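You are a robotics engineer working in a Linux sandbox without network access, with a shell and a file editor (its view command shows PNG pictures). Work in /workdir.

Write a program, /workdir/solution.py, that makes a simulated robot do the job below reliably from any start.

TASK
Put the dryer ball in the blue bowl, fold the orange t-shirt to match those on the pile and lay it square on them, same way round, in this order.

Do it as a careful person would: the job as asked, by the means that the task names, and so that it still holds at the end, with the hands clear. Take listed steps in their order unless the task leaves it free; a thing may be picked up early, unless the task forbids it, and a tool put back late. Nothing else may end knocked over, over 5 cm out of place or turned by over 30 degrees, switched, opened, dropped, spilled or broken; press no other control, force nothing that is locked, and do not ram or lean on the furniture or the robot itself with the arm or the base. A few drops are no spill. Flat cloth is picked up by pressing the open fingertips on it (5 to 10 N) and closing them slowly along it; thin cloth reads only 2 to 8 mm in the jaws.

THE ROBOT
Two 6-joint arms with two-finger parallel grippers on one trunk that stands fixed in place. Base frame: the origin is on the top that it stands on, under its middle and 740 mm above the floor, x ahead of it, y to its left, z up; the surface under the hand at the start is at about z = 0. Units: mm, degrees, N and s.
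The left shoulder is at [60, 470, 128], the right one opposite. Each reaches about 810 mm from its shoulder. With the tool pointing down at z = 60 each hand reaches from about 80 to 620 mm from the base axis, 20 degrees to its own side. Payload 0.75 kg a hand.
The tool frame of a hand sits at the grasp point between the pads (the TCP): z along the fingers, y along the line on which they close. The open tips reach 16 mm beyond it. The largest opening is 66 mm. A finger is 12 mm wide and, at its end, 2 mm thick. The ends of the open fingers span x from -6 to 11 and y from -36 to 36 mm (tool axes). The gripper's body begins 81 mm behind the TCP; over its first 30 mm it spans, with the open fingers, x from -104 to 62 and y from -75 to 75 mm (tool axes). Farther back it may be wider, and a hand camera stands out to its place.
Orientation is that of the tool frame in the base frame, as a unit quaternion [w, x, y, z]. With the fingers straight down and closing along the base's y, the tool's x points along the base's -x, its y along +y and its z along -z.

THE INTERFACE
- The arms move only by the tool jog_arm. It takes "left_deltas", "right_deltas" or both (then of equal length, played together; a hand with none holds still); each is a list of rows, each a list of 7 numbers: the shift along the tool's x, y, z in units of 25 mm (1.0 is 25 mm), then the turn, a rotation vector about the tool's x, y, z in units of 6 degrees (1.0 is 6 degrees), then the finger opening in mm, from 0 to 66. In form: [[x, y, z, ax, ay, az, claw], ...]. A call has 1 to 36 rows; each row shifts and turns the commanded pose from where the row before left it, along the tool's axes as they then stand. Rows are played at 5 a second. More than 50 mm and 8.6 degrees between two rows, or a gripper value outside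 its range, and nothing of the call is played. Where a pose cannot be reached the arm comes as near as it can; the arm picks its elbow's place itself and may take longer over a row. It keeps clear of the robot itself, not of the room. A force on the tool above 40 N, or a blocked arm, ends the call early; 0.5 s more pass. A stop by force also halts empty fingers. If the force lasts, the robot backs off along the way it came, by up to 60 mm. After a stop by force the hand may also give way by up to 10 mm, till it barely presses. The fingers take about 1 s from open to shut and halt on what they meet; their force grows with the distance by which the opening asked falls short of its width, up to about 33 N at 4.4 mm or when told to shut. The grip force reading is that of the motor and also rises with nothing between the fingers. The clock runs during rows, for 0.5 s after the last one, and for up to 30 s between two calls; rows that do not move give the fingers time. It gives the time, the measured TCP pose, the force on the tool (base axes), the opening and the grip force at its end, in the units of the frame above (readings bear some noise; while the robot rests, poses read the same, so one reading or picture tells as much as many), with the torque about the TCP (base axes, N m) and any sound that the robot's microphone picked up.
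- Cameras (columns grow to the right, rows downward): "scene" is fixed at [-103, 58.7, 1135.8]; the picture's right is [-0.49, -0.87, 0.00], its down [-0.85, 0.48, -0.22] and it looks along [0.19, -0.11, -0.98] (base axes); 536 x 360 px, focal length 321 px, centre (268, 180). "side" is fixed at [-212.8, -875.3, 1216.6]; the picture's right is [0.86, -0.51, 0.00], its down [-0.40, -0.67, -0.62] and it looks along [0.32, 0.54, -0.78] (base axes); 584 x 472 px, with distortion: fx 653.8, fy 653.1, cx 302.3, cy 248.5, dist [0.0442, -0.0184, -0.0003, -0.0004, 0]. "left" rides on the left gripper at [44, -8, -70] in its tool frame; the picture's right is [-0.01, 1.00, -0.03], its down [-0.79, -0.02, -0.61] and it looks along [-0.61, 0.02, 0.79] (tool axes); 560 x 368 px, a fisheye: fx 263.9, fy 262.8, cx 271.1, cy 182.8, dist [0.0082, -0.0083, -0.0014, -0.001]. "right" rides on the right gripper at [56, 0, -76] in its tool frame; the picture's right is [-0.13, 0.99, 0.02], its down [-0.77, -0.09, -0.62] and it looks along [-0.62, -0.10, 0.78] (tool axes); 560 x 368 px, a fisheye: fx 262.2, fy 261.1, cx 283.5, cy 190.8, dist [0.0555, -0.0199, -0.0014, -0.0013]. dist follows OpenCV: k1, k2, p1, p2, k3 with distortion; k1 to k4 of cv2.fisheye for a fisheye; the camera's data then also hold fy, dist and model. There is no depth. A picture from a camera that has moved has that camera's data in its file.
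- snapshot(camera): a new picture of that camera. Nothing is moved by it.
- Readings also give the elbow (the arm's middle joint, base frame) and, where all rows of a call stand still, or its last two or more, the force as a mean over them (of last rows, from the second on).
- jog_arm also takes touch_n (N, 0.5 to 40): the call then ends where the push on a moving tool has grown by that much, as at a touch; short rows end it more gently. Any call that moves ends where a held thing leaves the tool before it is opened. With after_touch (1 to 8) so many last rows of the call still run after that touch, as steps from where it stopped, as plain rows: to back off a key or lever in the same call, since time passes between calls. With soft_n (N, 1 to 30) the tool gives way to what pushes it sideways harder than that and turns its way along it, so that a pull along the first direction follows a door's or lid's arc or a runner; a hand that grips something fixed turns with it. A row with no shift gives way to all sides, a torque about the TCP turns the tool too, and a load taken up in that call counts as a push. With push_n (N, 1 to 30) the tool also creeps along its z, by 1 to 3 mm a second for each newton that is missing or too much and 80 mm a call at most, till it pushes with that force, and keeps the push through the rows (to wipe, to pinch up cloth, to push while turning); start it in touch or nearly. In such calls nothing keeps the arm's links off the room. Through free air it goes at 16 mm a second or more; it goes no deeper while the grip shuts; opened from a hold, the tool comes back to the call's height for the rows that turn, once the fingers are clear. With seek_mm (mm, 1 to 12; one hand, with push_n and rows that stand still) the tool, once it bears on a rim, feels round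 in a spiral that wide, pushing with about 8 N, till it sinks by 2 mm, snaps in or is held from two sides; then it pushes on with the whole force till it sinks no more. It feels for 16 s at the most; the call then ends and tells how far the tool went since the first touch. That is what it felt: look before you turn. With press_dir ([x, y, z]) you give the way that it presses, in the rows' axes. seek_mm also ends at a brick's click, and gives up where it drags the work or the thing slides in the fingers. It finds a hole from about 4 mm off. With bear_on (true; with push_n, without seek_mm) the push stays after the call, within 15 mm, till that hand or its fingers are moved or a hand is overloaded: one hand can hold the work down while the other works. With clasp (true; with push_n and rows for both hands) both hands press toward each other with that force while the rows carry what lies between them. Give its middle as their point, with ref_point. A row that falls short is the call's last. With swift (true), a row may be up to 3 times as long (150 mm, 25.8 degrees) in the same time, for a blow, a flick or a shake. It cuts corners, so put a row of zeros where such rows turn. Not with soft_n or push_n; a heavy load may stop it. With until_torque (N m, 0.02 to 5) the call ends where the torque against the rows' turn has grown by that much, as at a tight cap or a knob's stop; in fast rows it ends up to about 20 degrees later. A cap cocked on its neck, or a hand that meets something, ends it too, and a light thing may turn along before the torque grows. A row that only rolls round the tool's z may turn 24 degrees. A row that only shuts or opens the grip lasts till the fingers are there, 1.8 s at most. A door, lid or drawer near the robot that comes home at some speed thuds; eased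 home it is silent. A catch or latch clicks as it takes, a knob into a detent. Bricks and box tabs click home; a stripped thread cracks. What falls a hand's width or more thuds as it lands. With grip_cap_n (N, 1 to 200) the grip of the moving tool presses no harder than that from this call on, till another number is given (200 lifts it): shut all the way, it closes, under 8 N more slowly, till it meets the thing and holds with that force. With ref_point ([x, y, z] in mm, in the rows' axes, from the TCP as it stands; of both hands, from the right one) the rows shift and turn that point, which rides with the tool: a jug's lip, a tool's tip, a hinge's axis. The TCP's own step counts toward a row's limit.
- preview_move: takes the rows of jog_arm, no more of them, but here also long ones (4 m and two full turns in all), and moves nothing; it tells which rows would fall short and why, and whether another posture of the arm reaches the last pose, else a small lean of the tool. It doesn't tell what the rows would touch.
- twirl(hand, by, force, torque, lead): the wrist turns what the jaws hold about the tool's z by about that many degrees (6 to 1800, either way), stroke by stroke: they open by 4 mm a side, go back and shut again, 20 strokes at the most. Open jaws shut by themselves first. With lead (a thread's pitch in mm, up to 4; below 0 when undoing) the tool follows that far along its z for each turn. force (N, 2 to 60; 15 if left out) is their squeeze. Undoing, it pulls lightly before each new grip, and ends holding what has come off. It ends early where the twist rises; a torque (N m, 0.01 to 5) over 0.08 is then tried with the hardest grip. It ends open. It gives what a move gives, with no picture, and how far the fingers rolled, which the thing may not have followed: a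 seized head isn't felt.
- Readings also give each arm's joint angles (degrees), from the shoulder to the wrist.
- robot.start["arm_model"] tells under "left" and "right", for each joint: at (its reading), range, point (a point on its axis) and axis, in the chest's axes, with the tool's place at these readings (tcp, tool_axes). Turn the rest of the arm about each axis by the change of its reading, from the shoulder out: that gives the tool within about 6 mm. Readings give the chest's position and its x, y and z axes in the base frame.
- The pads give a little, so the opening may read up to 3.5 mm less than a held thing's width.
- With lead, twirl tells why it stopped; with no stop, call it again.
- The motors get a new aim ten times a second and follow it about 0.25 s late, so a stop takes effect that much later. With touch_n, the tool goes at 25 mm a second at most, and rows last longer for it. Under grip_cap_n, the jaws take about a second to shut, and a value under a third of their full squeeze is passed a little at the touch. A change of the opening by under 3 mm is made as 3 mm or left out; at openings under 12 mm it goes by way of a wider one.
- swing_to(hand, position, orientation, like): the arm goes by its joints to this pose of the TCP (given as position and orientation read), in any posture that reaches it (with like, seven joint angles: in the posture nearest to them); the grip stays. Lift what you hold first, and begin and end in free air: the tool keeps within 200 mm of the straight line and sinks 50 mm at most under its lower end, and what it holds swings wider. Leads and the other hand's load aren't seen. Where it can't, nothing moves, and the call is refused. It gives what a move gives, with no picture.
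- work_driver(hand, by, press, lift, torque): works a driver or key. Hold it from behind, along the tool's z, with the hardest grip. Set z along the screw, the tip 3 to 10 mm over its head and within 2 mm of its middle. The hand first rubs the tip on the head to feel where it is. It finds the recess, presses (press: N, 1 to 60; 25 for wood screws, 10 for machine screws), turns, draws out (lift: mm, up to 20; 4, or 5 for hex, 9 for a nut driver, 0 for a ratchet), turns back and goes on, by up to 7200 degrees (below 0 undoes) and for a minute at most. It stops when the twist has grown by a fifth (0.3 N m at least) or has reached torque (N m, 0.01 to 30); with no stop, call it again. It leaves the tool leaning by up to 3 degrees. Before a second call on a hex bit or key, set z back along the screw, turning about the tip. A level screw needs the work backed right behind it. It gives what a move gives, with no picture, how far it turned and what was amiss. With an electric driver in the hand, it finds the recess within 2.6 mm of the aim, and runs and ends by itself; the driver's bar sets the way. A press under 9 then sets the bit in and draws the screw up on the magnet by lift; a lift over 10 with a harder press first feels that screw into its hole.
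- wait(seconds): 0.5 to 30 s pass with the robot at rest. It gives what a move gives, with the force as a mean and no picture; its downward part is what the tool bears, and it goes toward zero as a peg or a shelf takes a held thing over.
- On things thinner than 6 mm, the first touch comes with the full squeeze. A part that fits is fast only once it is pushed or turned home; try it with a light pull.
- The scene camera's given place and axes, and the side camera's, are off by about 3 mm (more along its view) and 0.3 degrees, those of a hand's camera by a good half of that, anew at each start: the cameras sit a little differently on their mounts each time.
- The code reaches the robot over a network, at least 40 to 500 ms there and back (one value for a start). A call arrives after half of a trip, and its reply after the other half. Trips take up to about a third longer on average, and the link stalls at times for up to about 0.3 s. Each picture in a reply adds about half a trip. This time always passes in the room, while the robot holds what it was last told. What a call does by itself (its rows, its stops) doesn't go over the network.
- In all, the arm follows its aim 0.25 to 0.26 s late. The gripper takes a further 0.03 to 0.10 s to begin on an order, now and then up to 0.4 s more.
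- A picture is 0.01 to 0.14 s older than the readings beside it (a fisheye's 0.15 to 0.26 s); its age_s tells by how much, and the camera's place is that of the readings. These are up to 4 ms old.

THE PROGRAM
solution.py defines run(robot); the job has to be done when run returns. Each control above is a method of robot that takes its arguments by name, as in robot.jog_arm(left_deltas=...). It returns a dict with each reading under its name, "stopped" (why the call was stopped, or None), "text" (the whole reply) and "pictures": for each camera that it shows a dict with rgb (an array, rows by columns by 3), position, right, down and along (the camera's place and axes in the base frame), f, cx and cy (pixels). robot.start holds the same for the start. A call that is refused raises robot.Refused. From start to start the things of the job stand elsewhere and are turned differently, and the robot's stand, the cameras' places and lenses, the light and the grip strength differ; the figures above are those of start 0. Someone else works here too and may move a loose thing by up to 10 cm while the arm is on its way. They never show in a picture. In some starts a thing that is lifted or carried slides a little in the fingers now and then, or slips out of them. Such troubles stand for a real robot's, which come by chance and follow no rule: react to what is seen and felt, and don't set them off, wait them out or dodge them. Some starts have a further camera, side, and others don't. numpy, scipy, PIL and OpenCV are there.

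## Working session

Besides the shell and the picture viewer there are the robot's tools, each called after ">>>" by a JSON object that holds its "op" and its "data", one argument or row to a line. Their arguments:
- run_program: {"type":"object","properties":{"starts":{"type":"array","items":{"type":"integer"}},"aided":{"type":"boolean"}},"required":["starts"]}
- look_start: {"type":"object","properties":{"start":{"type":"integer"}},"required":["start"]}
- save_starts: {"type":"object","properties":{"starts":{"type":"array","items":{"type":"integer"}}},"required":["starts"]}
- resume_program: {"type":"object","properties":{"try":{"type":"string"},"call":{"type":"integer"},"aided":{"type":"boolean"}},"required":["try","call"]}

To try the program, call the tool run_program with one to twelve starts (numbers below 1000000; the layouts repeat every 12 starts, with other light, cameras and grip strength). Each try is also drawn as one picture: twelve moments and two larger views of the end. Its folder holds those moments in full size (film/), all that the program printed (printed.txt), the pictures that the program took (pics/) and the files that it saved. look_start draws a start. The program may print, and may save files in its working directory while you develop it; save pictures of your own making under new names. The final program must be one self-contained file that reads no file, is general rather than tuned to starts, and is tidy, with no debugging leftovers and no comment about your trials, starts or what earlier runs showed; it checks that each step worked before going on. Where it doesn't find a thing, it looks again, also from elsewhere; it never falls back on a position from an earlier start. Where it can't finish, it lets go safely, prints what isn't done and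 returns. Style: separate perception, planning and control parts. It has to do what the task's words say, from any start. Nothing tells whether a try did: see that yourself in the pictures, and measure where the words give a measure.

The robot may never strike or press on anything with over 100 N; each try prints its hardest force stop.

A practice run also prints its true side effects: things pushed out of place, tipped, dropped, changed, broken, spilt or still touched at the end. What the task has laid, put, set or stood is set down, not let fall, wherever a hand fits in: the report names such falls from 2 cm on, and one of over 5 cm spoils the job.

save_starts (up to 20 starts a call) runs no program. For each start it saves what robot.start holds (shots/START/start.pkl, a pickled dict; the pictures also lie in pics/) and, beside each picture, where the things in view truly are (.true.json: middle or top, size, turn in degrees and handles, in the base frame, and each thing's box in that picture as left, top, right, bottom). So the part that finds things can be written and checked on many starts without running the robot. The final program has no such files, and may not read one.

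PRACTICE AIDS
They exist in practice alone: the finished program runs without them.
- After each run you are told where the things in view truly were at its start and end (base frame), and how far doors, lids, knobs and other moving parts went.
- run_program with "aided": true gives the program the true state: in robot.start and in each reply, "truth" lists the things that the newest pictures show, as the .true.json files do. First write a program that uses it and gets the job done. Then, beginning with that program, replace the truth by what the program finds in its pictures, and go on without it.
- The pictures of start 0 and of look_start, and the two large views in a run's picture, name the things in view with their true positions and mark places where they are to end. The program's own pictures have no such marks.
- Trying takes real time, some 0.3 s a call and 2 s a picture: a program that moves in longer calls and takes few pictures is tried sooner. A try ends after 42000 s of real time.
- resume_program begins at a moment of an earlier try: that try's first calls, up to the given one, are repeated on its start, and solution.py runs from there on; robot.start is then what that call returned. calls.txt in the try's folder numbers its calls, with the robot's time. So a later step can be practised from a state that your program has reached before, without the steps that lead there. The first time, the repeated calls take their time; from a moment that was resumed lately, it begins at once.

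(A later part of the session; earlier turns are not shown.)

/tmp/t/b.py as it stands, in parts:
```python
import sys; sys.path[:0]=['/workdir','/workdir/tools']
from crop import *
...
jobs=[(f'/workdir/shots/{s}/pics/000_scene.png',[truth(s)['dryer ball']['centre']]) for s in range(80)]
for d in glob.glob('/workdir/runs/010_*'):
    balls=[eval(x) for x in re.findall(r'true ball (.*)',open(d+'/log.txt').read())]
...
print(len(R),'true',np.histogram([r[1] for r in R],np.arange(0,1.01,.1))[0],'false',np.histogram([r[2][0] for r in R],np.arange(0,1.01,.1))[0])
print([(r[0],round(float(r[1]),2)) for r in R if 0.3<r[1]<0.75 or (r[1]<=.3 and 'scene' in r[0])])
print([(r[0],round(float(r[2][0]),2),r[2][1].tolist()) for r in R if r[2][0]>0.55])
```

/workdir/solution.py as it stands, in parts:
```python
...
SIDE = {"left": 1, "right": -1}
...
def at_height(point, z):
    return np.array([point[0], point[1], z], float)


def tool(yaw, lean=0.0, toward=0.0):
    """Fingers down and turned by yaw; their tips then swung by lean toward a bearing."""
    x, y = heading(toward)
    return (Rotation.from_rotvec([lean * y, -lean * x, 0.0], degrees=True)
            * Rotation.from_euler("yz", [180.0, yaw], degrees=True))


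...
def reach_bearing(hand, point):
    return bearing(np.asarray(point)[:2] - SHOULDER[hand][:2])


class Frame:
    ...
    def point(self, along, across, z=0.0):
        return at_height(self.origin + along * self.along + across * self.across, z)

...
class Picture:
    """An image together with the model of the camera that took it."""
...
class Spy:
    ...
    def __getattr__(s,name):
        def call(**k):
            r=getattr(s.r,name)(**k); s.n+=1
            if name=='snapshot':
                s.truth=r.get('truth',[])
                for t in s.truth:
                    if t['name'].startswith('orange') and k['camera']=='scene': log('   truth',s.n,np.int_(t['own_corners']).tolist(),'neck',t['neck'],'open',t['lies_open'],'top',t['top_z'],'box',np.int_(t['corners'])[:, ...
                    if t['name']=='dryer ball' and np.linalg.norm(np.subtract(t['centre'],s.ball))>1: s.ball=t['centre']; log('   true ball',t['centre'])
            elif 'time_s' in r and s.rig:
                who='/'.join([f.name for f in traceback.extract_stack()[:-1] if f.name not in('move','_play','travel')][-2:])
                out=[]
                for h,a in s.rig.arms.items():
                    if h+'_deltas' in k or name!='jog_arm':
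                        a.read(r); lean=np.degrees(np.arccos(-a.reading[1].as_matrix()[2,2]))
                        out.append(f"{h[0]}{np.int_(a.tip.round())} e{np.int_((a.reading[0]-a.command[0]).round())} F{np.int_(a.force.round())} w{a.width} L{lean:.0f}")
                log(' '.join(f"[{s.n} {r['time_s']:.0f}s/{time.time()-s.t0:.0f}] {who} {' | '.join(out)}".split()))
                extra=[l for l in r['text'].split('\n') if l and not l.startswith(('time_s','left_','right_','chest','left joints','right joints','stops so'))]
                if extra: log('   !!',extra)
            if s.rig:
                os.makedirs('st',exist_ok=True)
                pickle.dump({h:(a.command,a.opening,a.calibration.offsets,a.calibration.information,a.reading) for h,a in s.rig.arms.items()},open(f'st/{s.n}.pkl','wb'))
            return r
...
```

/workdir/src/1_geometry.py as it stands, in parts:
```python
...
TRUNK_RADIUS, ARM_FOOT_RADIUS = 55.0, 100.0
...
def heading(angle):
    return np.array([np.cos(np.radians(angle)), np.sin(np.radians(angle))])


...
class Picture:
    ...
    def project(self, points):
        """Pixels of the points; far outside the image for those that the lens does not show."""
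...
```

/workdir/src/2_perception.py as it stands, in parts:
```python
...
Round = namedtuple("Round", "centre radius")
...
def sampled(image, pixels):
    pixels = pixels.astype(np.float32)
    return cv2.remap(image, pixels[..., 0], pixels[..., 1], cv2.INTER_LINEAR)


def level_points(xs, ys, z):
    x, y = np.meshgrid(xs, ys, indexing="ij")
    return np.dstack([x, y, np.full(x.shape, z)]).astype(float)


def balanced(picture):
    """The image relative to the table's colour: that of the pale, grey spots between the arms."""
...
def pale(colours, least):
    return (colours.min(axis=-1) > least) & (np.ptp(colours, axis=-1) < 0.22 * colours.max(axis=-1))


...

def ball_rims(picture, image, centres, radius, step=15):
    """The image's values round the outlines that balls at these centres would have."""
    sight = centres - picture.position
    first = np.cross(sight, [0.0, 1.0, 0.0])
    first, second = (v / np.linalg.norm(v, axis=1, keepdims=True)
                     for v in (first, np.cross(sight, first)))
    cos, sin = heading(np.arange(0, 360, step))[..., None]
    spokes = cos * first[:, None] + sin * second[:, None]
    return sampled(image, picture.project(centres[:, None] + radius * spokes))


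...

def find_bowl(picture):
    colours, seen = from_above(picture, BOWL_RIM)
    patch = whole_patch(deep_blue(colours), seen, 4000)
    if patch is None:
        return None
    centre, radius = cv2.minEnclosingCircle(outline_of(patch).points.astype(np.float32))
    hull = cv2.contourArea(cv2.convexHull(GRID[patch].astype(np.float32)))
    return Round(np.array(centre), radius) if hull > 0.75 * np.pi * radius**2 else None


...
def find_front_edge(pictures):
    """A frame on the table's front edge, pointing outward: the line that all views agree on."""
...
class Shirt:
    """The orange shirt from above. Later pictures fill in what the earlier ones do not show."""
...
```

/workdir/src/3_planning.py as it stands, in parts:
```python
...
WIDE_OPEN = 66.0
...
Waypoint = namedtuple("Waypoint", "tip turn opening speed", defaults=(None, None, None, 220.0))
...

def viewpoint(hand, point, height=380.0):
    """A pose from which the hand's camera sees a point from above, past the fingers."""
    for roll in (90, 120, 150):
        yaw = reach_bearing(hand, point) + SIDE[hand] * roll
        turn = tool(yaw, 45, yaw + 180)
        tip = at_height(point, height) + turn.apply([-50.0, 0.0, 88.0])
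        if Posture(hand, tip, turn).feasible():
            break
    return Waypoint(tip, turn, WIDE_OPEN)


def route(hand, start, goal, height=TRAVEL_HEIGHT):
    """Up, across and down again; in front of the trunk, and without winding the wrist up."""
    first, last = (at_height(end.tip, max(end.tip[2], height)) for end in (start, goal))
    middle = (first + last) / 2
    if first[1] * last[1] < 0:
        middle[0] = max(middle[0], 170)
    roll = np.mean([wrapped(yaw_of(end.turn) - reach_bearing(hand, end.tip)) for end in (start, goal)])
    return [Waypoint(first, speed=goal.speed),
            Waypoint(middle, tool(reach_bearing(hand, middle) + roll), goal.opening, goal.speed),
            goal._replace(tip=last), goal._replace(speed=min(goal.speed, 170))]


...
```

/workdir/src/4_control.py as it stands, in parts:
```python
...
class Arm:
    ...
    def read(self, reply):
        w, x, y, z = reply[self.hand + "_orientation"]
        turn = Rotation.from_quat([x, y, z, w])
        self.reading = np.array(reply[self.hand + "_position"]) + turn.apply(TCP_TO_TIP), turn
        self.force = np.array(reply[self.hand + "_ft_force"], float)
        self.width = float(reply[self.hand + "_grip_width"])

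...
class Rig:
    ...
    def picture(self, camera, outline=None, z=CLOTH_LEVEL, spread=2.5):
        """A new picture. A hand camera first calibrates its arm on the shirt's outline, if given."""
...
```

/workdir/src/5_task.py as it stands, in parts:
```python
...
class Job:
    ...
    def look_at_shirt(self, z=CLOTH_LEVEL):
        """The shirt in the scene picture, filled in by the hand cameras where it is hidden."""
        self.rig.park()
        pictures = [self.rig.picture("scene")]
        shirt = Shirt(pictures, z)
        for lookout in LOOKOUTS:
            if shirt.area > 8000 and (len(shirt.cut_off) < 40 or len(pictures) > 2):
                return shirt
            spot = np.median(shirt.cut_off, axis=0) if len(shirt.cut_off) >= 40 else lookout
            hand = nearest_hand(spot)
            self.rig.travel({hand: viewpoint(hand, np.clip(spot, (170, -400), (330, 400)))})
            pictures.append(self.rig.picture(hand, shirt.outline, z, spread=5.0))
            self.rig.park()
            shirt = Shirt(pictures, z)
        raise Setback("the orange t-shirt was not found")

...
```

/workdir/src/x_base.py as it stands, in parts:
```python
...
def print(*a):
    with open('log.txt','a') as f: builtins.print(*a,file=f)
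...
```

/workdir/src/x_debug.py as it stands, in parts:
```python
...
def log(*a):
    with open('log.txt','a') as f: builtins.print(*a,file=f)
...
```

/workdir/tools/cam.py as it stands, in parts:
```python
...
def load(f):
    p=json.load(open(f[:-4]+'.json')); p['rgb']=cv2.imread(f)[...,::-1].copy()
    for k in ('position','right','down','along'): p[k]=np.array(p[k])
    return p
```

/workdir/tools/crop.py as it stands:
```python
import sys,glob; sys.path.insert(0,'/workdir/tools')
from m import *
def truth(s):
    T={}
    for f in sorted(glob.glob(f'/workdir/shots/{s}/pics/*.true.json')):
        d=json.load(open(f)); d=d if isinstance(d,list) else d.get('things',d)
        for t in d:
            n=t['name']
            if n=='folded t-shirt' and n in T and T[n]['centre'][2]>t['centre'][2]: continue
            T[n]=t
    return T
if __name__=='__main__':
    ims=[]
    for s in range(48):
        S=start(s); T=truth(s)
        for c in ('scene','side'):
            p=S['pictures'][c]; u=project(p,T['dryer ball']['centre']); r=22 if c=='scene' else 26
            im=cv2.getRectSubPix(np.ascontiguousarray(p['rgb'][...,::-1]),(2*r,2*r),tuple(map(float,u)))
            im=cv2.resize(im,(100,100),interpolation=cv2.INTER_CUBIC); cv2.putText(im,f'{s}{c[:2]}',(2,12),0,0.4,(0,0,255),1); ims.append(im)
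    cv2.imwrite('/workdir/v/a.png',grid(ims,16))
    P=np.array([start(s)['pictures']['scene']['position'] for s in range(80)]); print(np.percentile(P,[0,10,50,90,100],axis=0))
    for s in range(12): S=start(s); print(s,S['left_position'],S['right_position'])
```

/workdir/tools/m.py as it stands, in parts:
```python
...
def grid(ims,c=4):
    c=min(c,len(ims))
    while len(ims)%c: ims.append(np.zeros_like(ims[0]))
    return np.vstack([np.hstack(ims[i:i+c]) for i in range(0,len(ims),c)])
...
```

View /workdir/v/a.png

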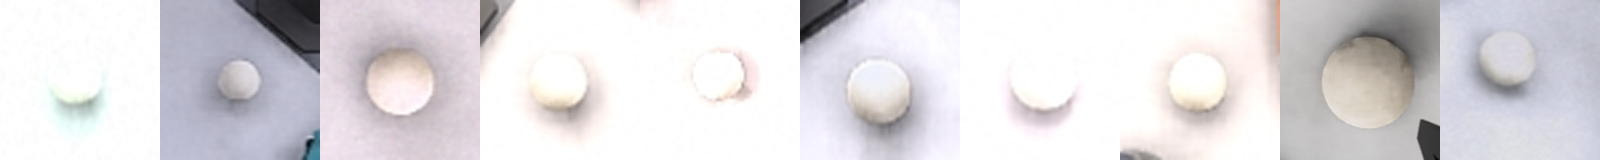

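```bash
cd /workdir && python - <<'E'
s=open('src/2_perception.py').read()
a=s.index('def ball_rims('); b=s.index('def find_bowl(')
s=s[:a]+'''def ball_rims(picture, image, centres, radius, step):
    """The image's values, every step degrees, round the outlines of balls at these centres."""
    sight = centres - picture.position
    first = np.cross(sight, [0.0, 1.0, 0.0])
    first, second = (v / np.linalg.norm(v, axis=1, keepdims=True)
                     for v in (first, np.cross(sight, first)))
    cos, sin = heading(np.arange(0, 360, step))[..., None]
    spokes = cos * first[:, None] + sin * second[:, None]
    return sampled(image, picture.project(centres[:, None] + radius * spokes))


def roundness(picture, colours, centres, radius, band, step):
    """The share of each ball's outline that shows as an edge between pale colours."""
    inner, rim, outer = (ball_rims(picture, colours, centres, radius + offset, step)
                         for offset in (-band, 0, band))
    across = np.sum((inner - outer) ** 2, axis=2)
    along = np.sum((np.roll(rim, 1, axis=1) - np.roll(rim, -1, axis=1)) ** 2, axis=2)
    along *= (2.5 * band / (radius * np.radians(step))) ** 2
    edges = (across - along) / (across + along + 0.025**2)
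    return np.mean(edges * (pale(inner, 0.5) & pale(outer, 0.4)), axis=1)


def fit_ball(picture, colours, rough):
    band = max(2.0, 1.3 * np.linalg.norm(rough - picture.position) / picture.focal[0])
    near, fits = np.arange(-8, 8.1, 1.0), []
    for radius in np.arange(23.0, 31.0):
        centres = level_points(rough[0] + near, rough[1] + near, radius).reshape(-1, 3)
        scores = roundness(picture, colours, centres, radius, band, 7.5)
        fits.append((scores.max(), Round(centres[np.argmax(scores), :2], radius)))
    return max(fits, key=lambda fit: fit[0])


def find_ball(picture):
    """The ball on the open table."""
    colours = cv2.GaussianBlur(balanced(picture), (0, 0), 1.0)
    centres = level_points(range(-160, 480, 5), range(-560, 560, 5), 26).reshape(-1, 3)
    centres = centres[(np.abs(centres[:, 1]) < 380) | (centres[:, 0] > 160)]
    centres = centres[np.linalg.norm(centres[:, :2], axis=1) > TRUNK_RADIUS + 20]
    plain = pale(colours, 0.7).astype(np.float32)
    centres = centres[ball_rims(picture, plain, centres, 10, 45).mean(axis=1) > 0.8]
    if not len(centres):
        return None
    centres, fits = centres[np.argsort(-roundness(picture, colours, centres, 26, 5, 15))], []
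    while len(centres) and len(fits) < 5:
        fits.append(fit_ball(picture, colours, centres[0]))
        centres = centres[np.linalg.norm(centres - centres[0], axis=1) > 11]
    score, ball = max(fits, key=lambda fit: fit[0])
    log("   ball", round(float(score), 2), ball.centre); find_ball.fits = fits
    return ball if score > 0.4 else None


'''+s[b:]
open('src/2_perception.py','w').write(s)
E
./mk; cd /tmp/t; sed -i "s/0.3<r\[1\]<0.75 or (r\[1\]<=.3 and/0.15<r[1]<0.6 or (r[1]<=.15 and/; s/r\[2\]\[0\]>0.55\])/r[2][0]>0.3][:20])/" b.py; time python b.py
```

```text
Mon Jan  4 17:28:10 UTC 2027
210 true [52  5  2  5  4  9 20 22 53 38] false [ 5 56 51 22  9 20 20 23  4  0]
[('shots/6/000_scene', 0.0), ('shots/53/000_scene', 0.52), ('shots/59/000_scene', 0.58), ('shots/65/000_scene', 0.0), ('shots/71/000_scene', 0.0), ('shots/77/000_scene', 0.0), ('shots/78/000_scene', 0.32), ('r32/069_left', 0.2), ('r65/045_left', 0.58), ('r65/072_left', 0.58), ('r65/073_right', 0.55), ('r65/028_scene', 0.47), ('r65/029_scene', 0.48), ('r6/044_left', 0.55), ('r6/049_right', 0.18), ('r6/051_left', 0.33), ('r6/035_scene', 0.0), ('r6/036_scene', 0.0), ('r49/038_right', 0.19), ('r10/072_right', 0.55), ('r10/074_left', 0.38), ('r2/078_left', 0.31), ('r3/052_right', 0.52), ('r3/080_left', 0.36), ('r59/034_right', 0.45), ('r59/042_right', 0.47), ('r9/087_right', 0.53), ('r9/089_left', 0.28)]
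[('shots/0/000_scene', 0.47, [416.0, 392.0]), ('shots/1/000_scene', 0.84, [363.0, 304.0]), ('shots/2/000_scene', 0.56, [370.0, 361.0]), ('shots/3/000_scene', 0.69, [304.0, 282.0]), ('shots/6/000_scene', 0.54, [377.0, 382.0]), ('shots/12/000_scene', 0.51, [419.0, 395.0]), ('shots/13/000_scene', 0.55, [365.0, 302.0]), ('shots/16/000_scene', 0.79, [360.0, 327.0]), ('shots/17/000_scene', 0.4, [382.0, 322.0]), ('shots/18/000_scene', 0.55, [383.0, 383.0]), ('shots/20/000_scene', 0.31, [154.0, -1.0]), ('shots/22/000_scene', 0.47, [359.0, 302.0]), ('shots/23/000_scene', 0.65, [344.0, 322.0]), ('shots/24/000_scene', 0.54, [414.0, 393.0]), ('shots/25/000_scene', 0.63, [356.0, 312.0]), ('shots/26/000_scene', 0.46, [405.0, 540.0]), ('shots/27/000_scene', 0.47, [302.0, 292.0]), ('shots/30/000_scene', 0.62, [378.0, 363.0]), ('shots/36/000_scene', 0.54, [418.0, 390.0]), ('shots/37/000_scene', 0.52, [361.0, 304.0])]
real	0m57.515s
user	1m46.486s
sys	0m5.056s
```

```bash
cd /workdir && python - <<'E'
s=open('src/2_perception.py').read()
s=s.replace('''    inner, rim, outer = (ball_rims(picture, colours, centres, radius + offset, step)
                         for offset in (-band, 0, band))''','''    inner, rim, outer, beyond = (ball_rims(picture, colours, centres, radius + offset, step)
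                                 for offset in (-band, 0, band, 13))''').replace("pale(inner, 0.5) & pale(outer, 0.4))","pale(inner, 0.45) & pale(outer, 0.35) & pale(beyond, 0.4))")
open('src/2_perception.py','w').write(s)
E
./mk; cd /tmp/t; python b.py
```

```text
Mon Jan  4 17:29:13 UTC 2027
210 true [51 12  9  4  5 10 23 22 46 27] false [ 29 123  49   9   0   0   0   0   0   0]
[('shots/6/000_scene', 0.0), ('shots/27/000_scene', 0.53), ('shots/53/000_scene', 0.52), ('shots/58/000_scene', 0.57), ('shots/59/000_scene', 0.58), ('shots/60/000_scene', 0.57), ('shots/65/000_scene', 0.0), ('shots/71/000_scene', 0.36), ('shots/77/000_scene', 0.0), ('shots/78/000_scene', 0.38), ('r16/066_right', 0.23), ('r32/070_right', 0.26), ('r32/072_left', 0.25), ('r32/073_right', 0.26), ('r65/045_left', 0.39), ('r65/072_left', 0.43), ('r65/073_right', 0.55), ('r65/028_scene', 0.47), ('r65/029_scene', 0.48), ('r6/044_left', 0.55), ('r6/051_left', 0.33), ('r6/035_scene', 0.19), ('r6/036_scene', 0.2), ('r49/038_right', 0.19), ('r49/044_left', 0.17), ('r10/072_right', 0.23), ('r10/074_left', 0.19), ('r2/078_left', 0.24), ('r3/037_left', 0.59), ('r3/052_right', 0.52), ('r3/078_right', 0.18), ('r55/016_right', 0.59), ('r59/034_right', 0.43), ('r59/042_right', 0.44), ('r12/072_right', 0.19), ('r9/087_right', 0.24), ('r9/089_left', 0.28), ('r9/090_right', 0.15)]
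[('shots/6/000_scene', 0.31, [12.0, 167.0]), ('shots/18/000_scene', 0.39, [200.0, 533.0]), ('shots/26/000_scene', 0.35, [406.0, 540.0]), ('shots/47/000_scene', 0.32, [127.0, -249.0]), ('shots/60/000_scene', 0.32, [468.0, 545.0]), ('shots/71/000_scene', 0.31, [402.0, 401.0]), ('shots/75/000_scene', 0.34, [428.0, -195.0]), ('shots/76/000_scene', 0.31, [390.0, -533.0]), ('r6/036_scene', 0.31, [10.0, 169.0])]
```

```bash
cd /workdir && python - <<'E'
s=open('src/2_perception.py').read()
s=s.replace('''def find_ball(picture):
    """The ball on the open table."""''','''def find_ball(picture, expected=None):
    """The ball on the open table. Where it is expected, a fainter outline will do."""''').replace("centres, 26, 5, 15))], []","centres, 26, 3.5, 15))], []").replace("len(fits) < 5","len(fits) < 7")
s=s.replace('''    return ball if score > 0.4 else None''','''    likely = expected is not None and np.linalg.norm(ball.centre - expected) < 35
    return ball if score > (0.22 if likely else 0.42) else None''')
open('src/2_perception.py','w').write(s)
s=open('src/3_planning.py').read()
a=s.index('def viewpoint'); b=s.index('def route')
s=s[:a]+'''def viewpoint(hand, point, height=390.0):
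    """A pose from which the hand's camera sees a point from above, clear of the fingers."""
    yaw = reach_bearing(hand, point) + 180 - 10 * SIDE[hand]
    turn = tool(yaw, 20, yaw + 180)
    tip = at_height(point - 0.05 * height * heading(yaw), height) + turn.apply([-50.0, 0.0, 88.0])
    return Waypoint(tip, turn, WIDE_OPEN)


'''+s[b:]
s=s.replace("+ 180 - 10 * SIDE[hand]","+ 150 * SIDE[hand]").replace("point - 0.05 * height * heading(yaw), height","point + 30 * heading(yaw), height")
open('src/3_planning.py','w').write(s)
E
./mk
cat > /tmp/t/h.py <<'E'
import sys; sys.path[:0]=['/workdir','/workdir/tools']
from crop import *
import solution as S
ims=[];big=[]
for d in sorted(glob.glob('/workdir/runs/010_*'),key=lambda d:int(d.split('start')[-1])%12):
    s=int(d.split('start')[-1]); f=sorted(glob.glob(d+'/pics/*scene.png'))[1]; p=load(f); P=S.Picture(p); T=truth(s)['orange t-shirt']; c=T['centre']
    im=top(p,4,c[0]-160,c[0]+170,c[1]-165,c[1]+165,1.25,False); px=lambda q:(int((c[1]+165-q[1])/1.25),int((c[0]+170-q[0])/1.25))
    sh=S.Shirt([P])
    for q in sh.outline.points[::3]: cv2.circle(im,px(q),0,(0,0,0),-1)
    for q in T['own_corners'][2:]: cv2.circle(im,px(q),3,(0,0,255),-1)
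    if hasattr(S,'sleeve_grips'):
        for h,g in S.sleeve_grips(sh).items():
            e=S.heading(g.yaw+90)*g.opening/2; cv2.line(im,px(g.spot+e),px(g.spot-e),(255,0,0),2); print(s,h,round(g.yaw),end='; ')
    cv2.putText(im,f'{s} cut{len(sh.cut_off)}',(2,12),0,0.45,(0,0,255),1); ims.append(im)
    e=S.find_front_edge([P]); im=top(p,0,300,620,-594,594,3,False)[:106]; 
    for b in np.arange(-550,550,50): q=e.point(0,b); cv2.circle(im,(int((594-q[1])/3),int((620-q[0])/3)),1,(0,0,255),-1)
    cv2.putText(im,f'{s} {e.origin[0]:.0f} {e.angle}',(2,12),0,0.45,(0,0,255),1); big.append(im)
cv2.imwrite('/workdir/v/a.png',np.vstack([grid(ims,6),grid(big,4)]))
E
cd /tmp/t; python h.py
```

```text
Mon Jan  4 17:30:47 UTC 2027
```

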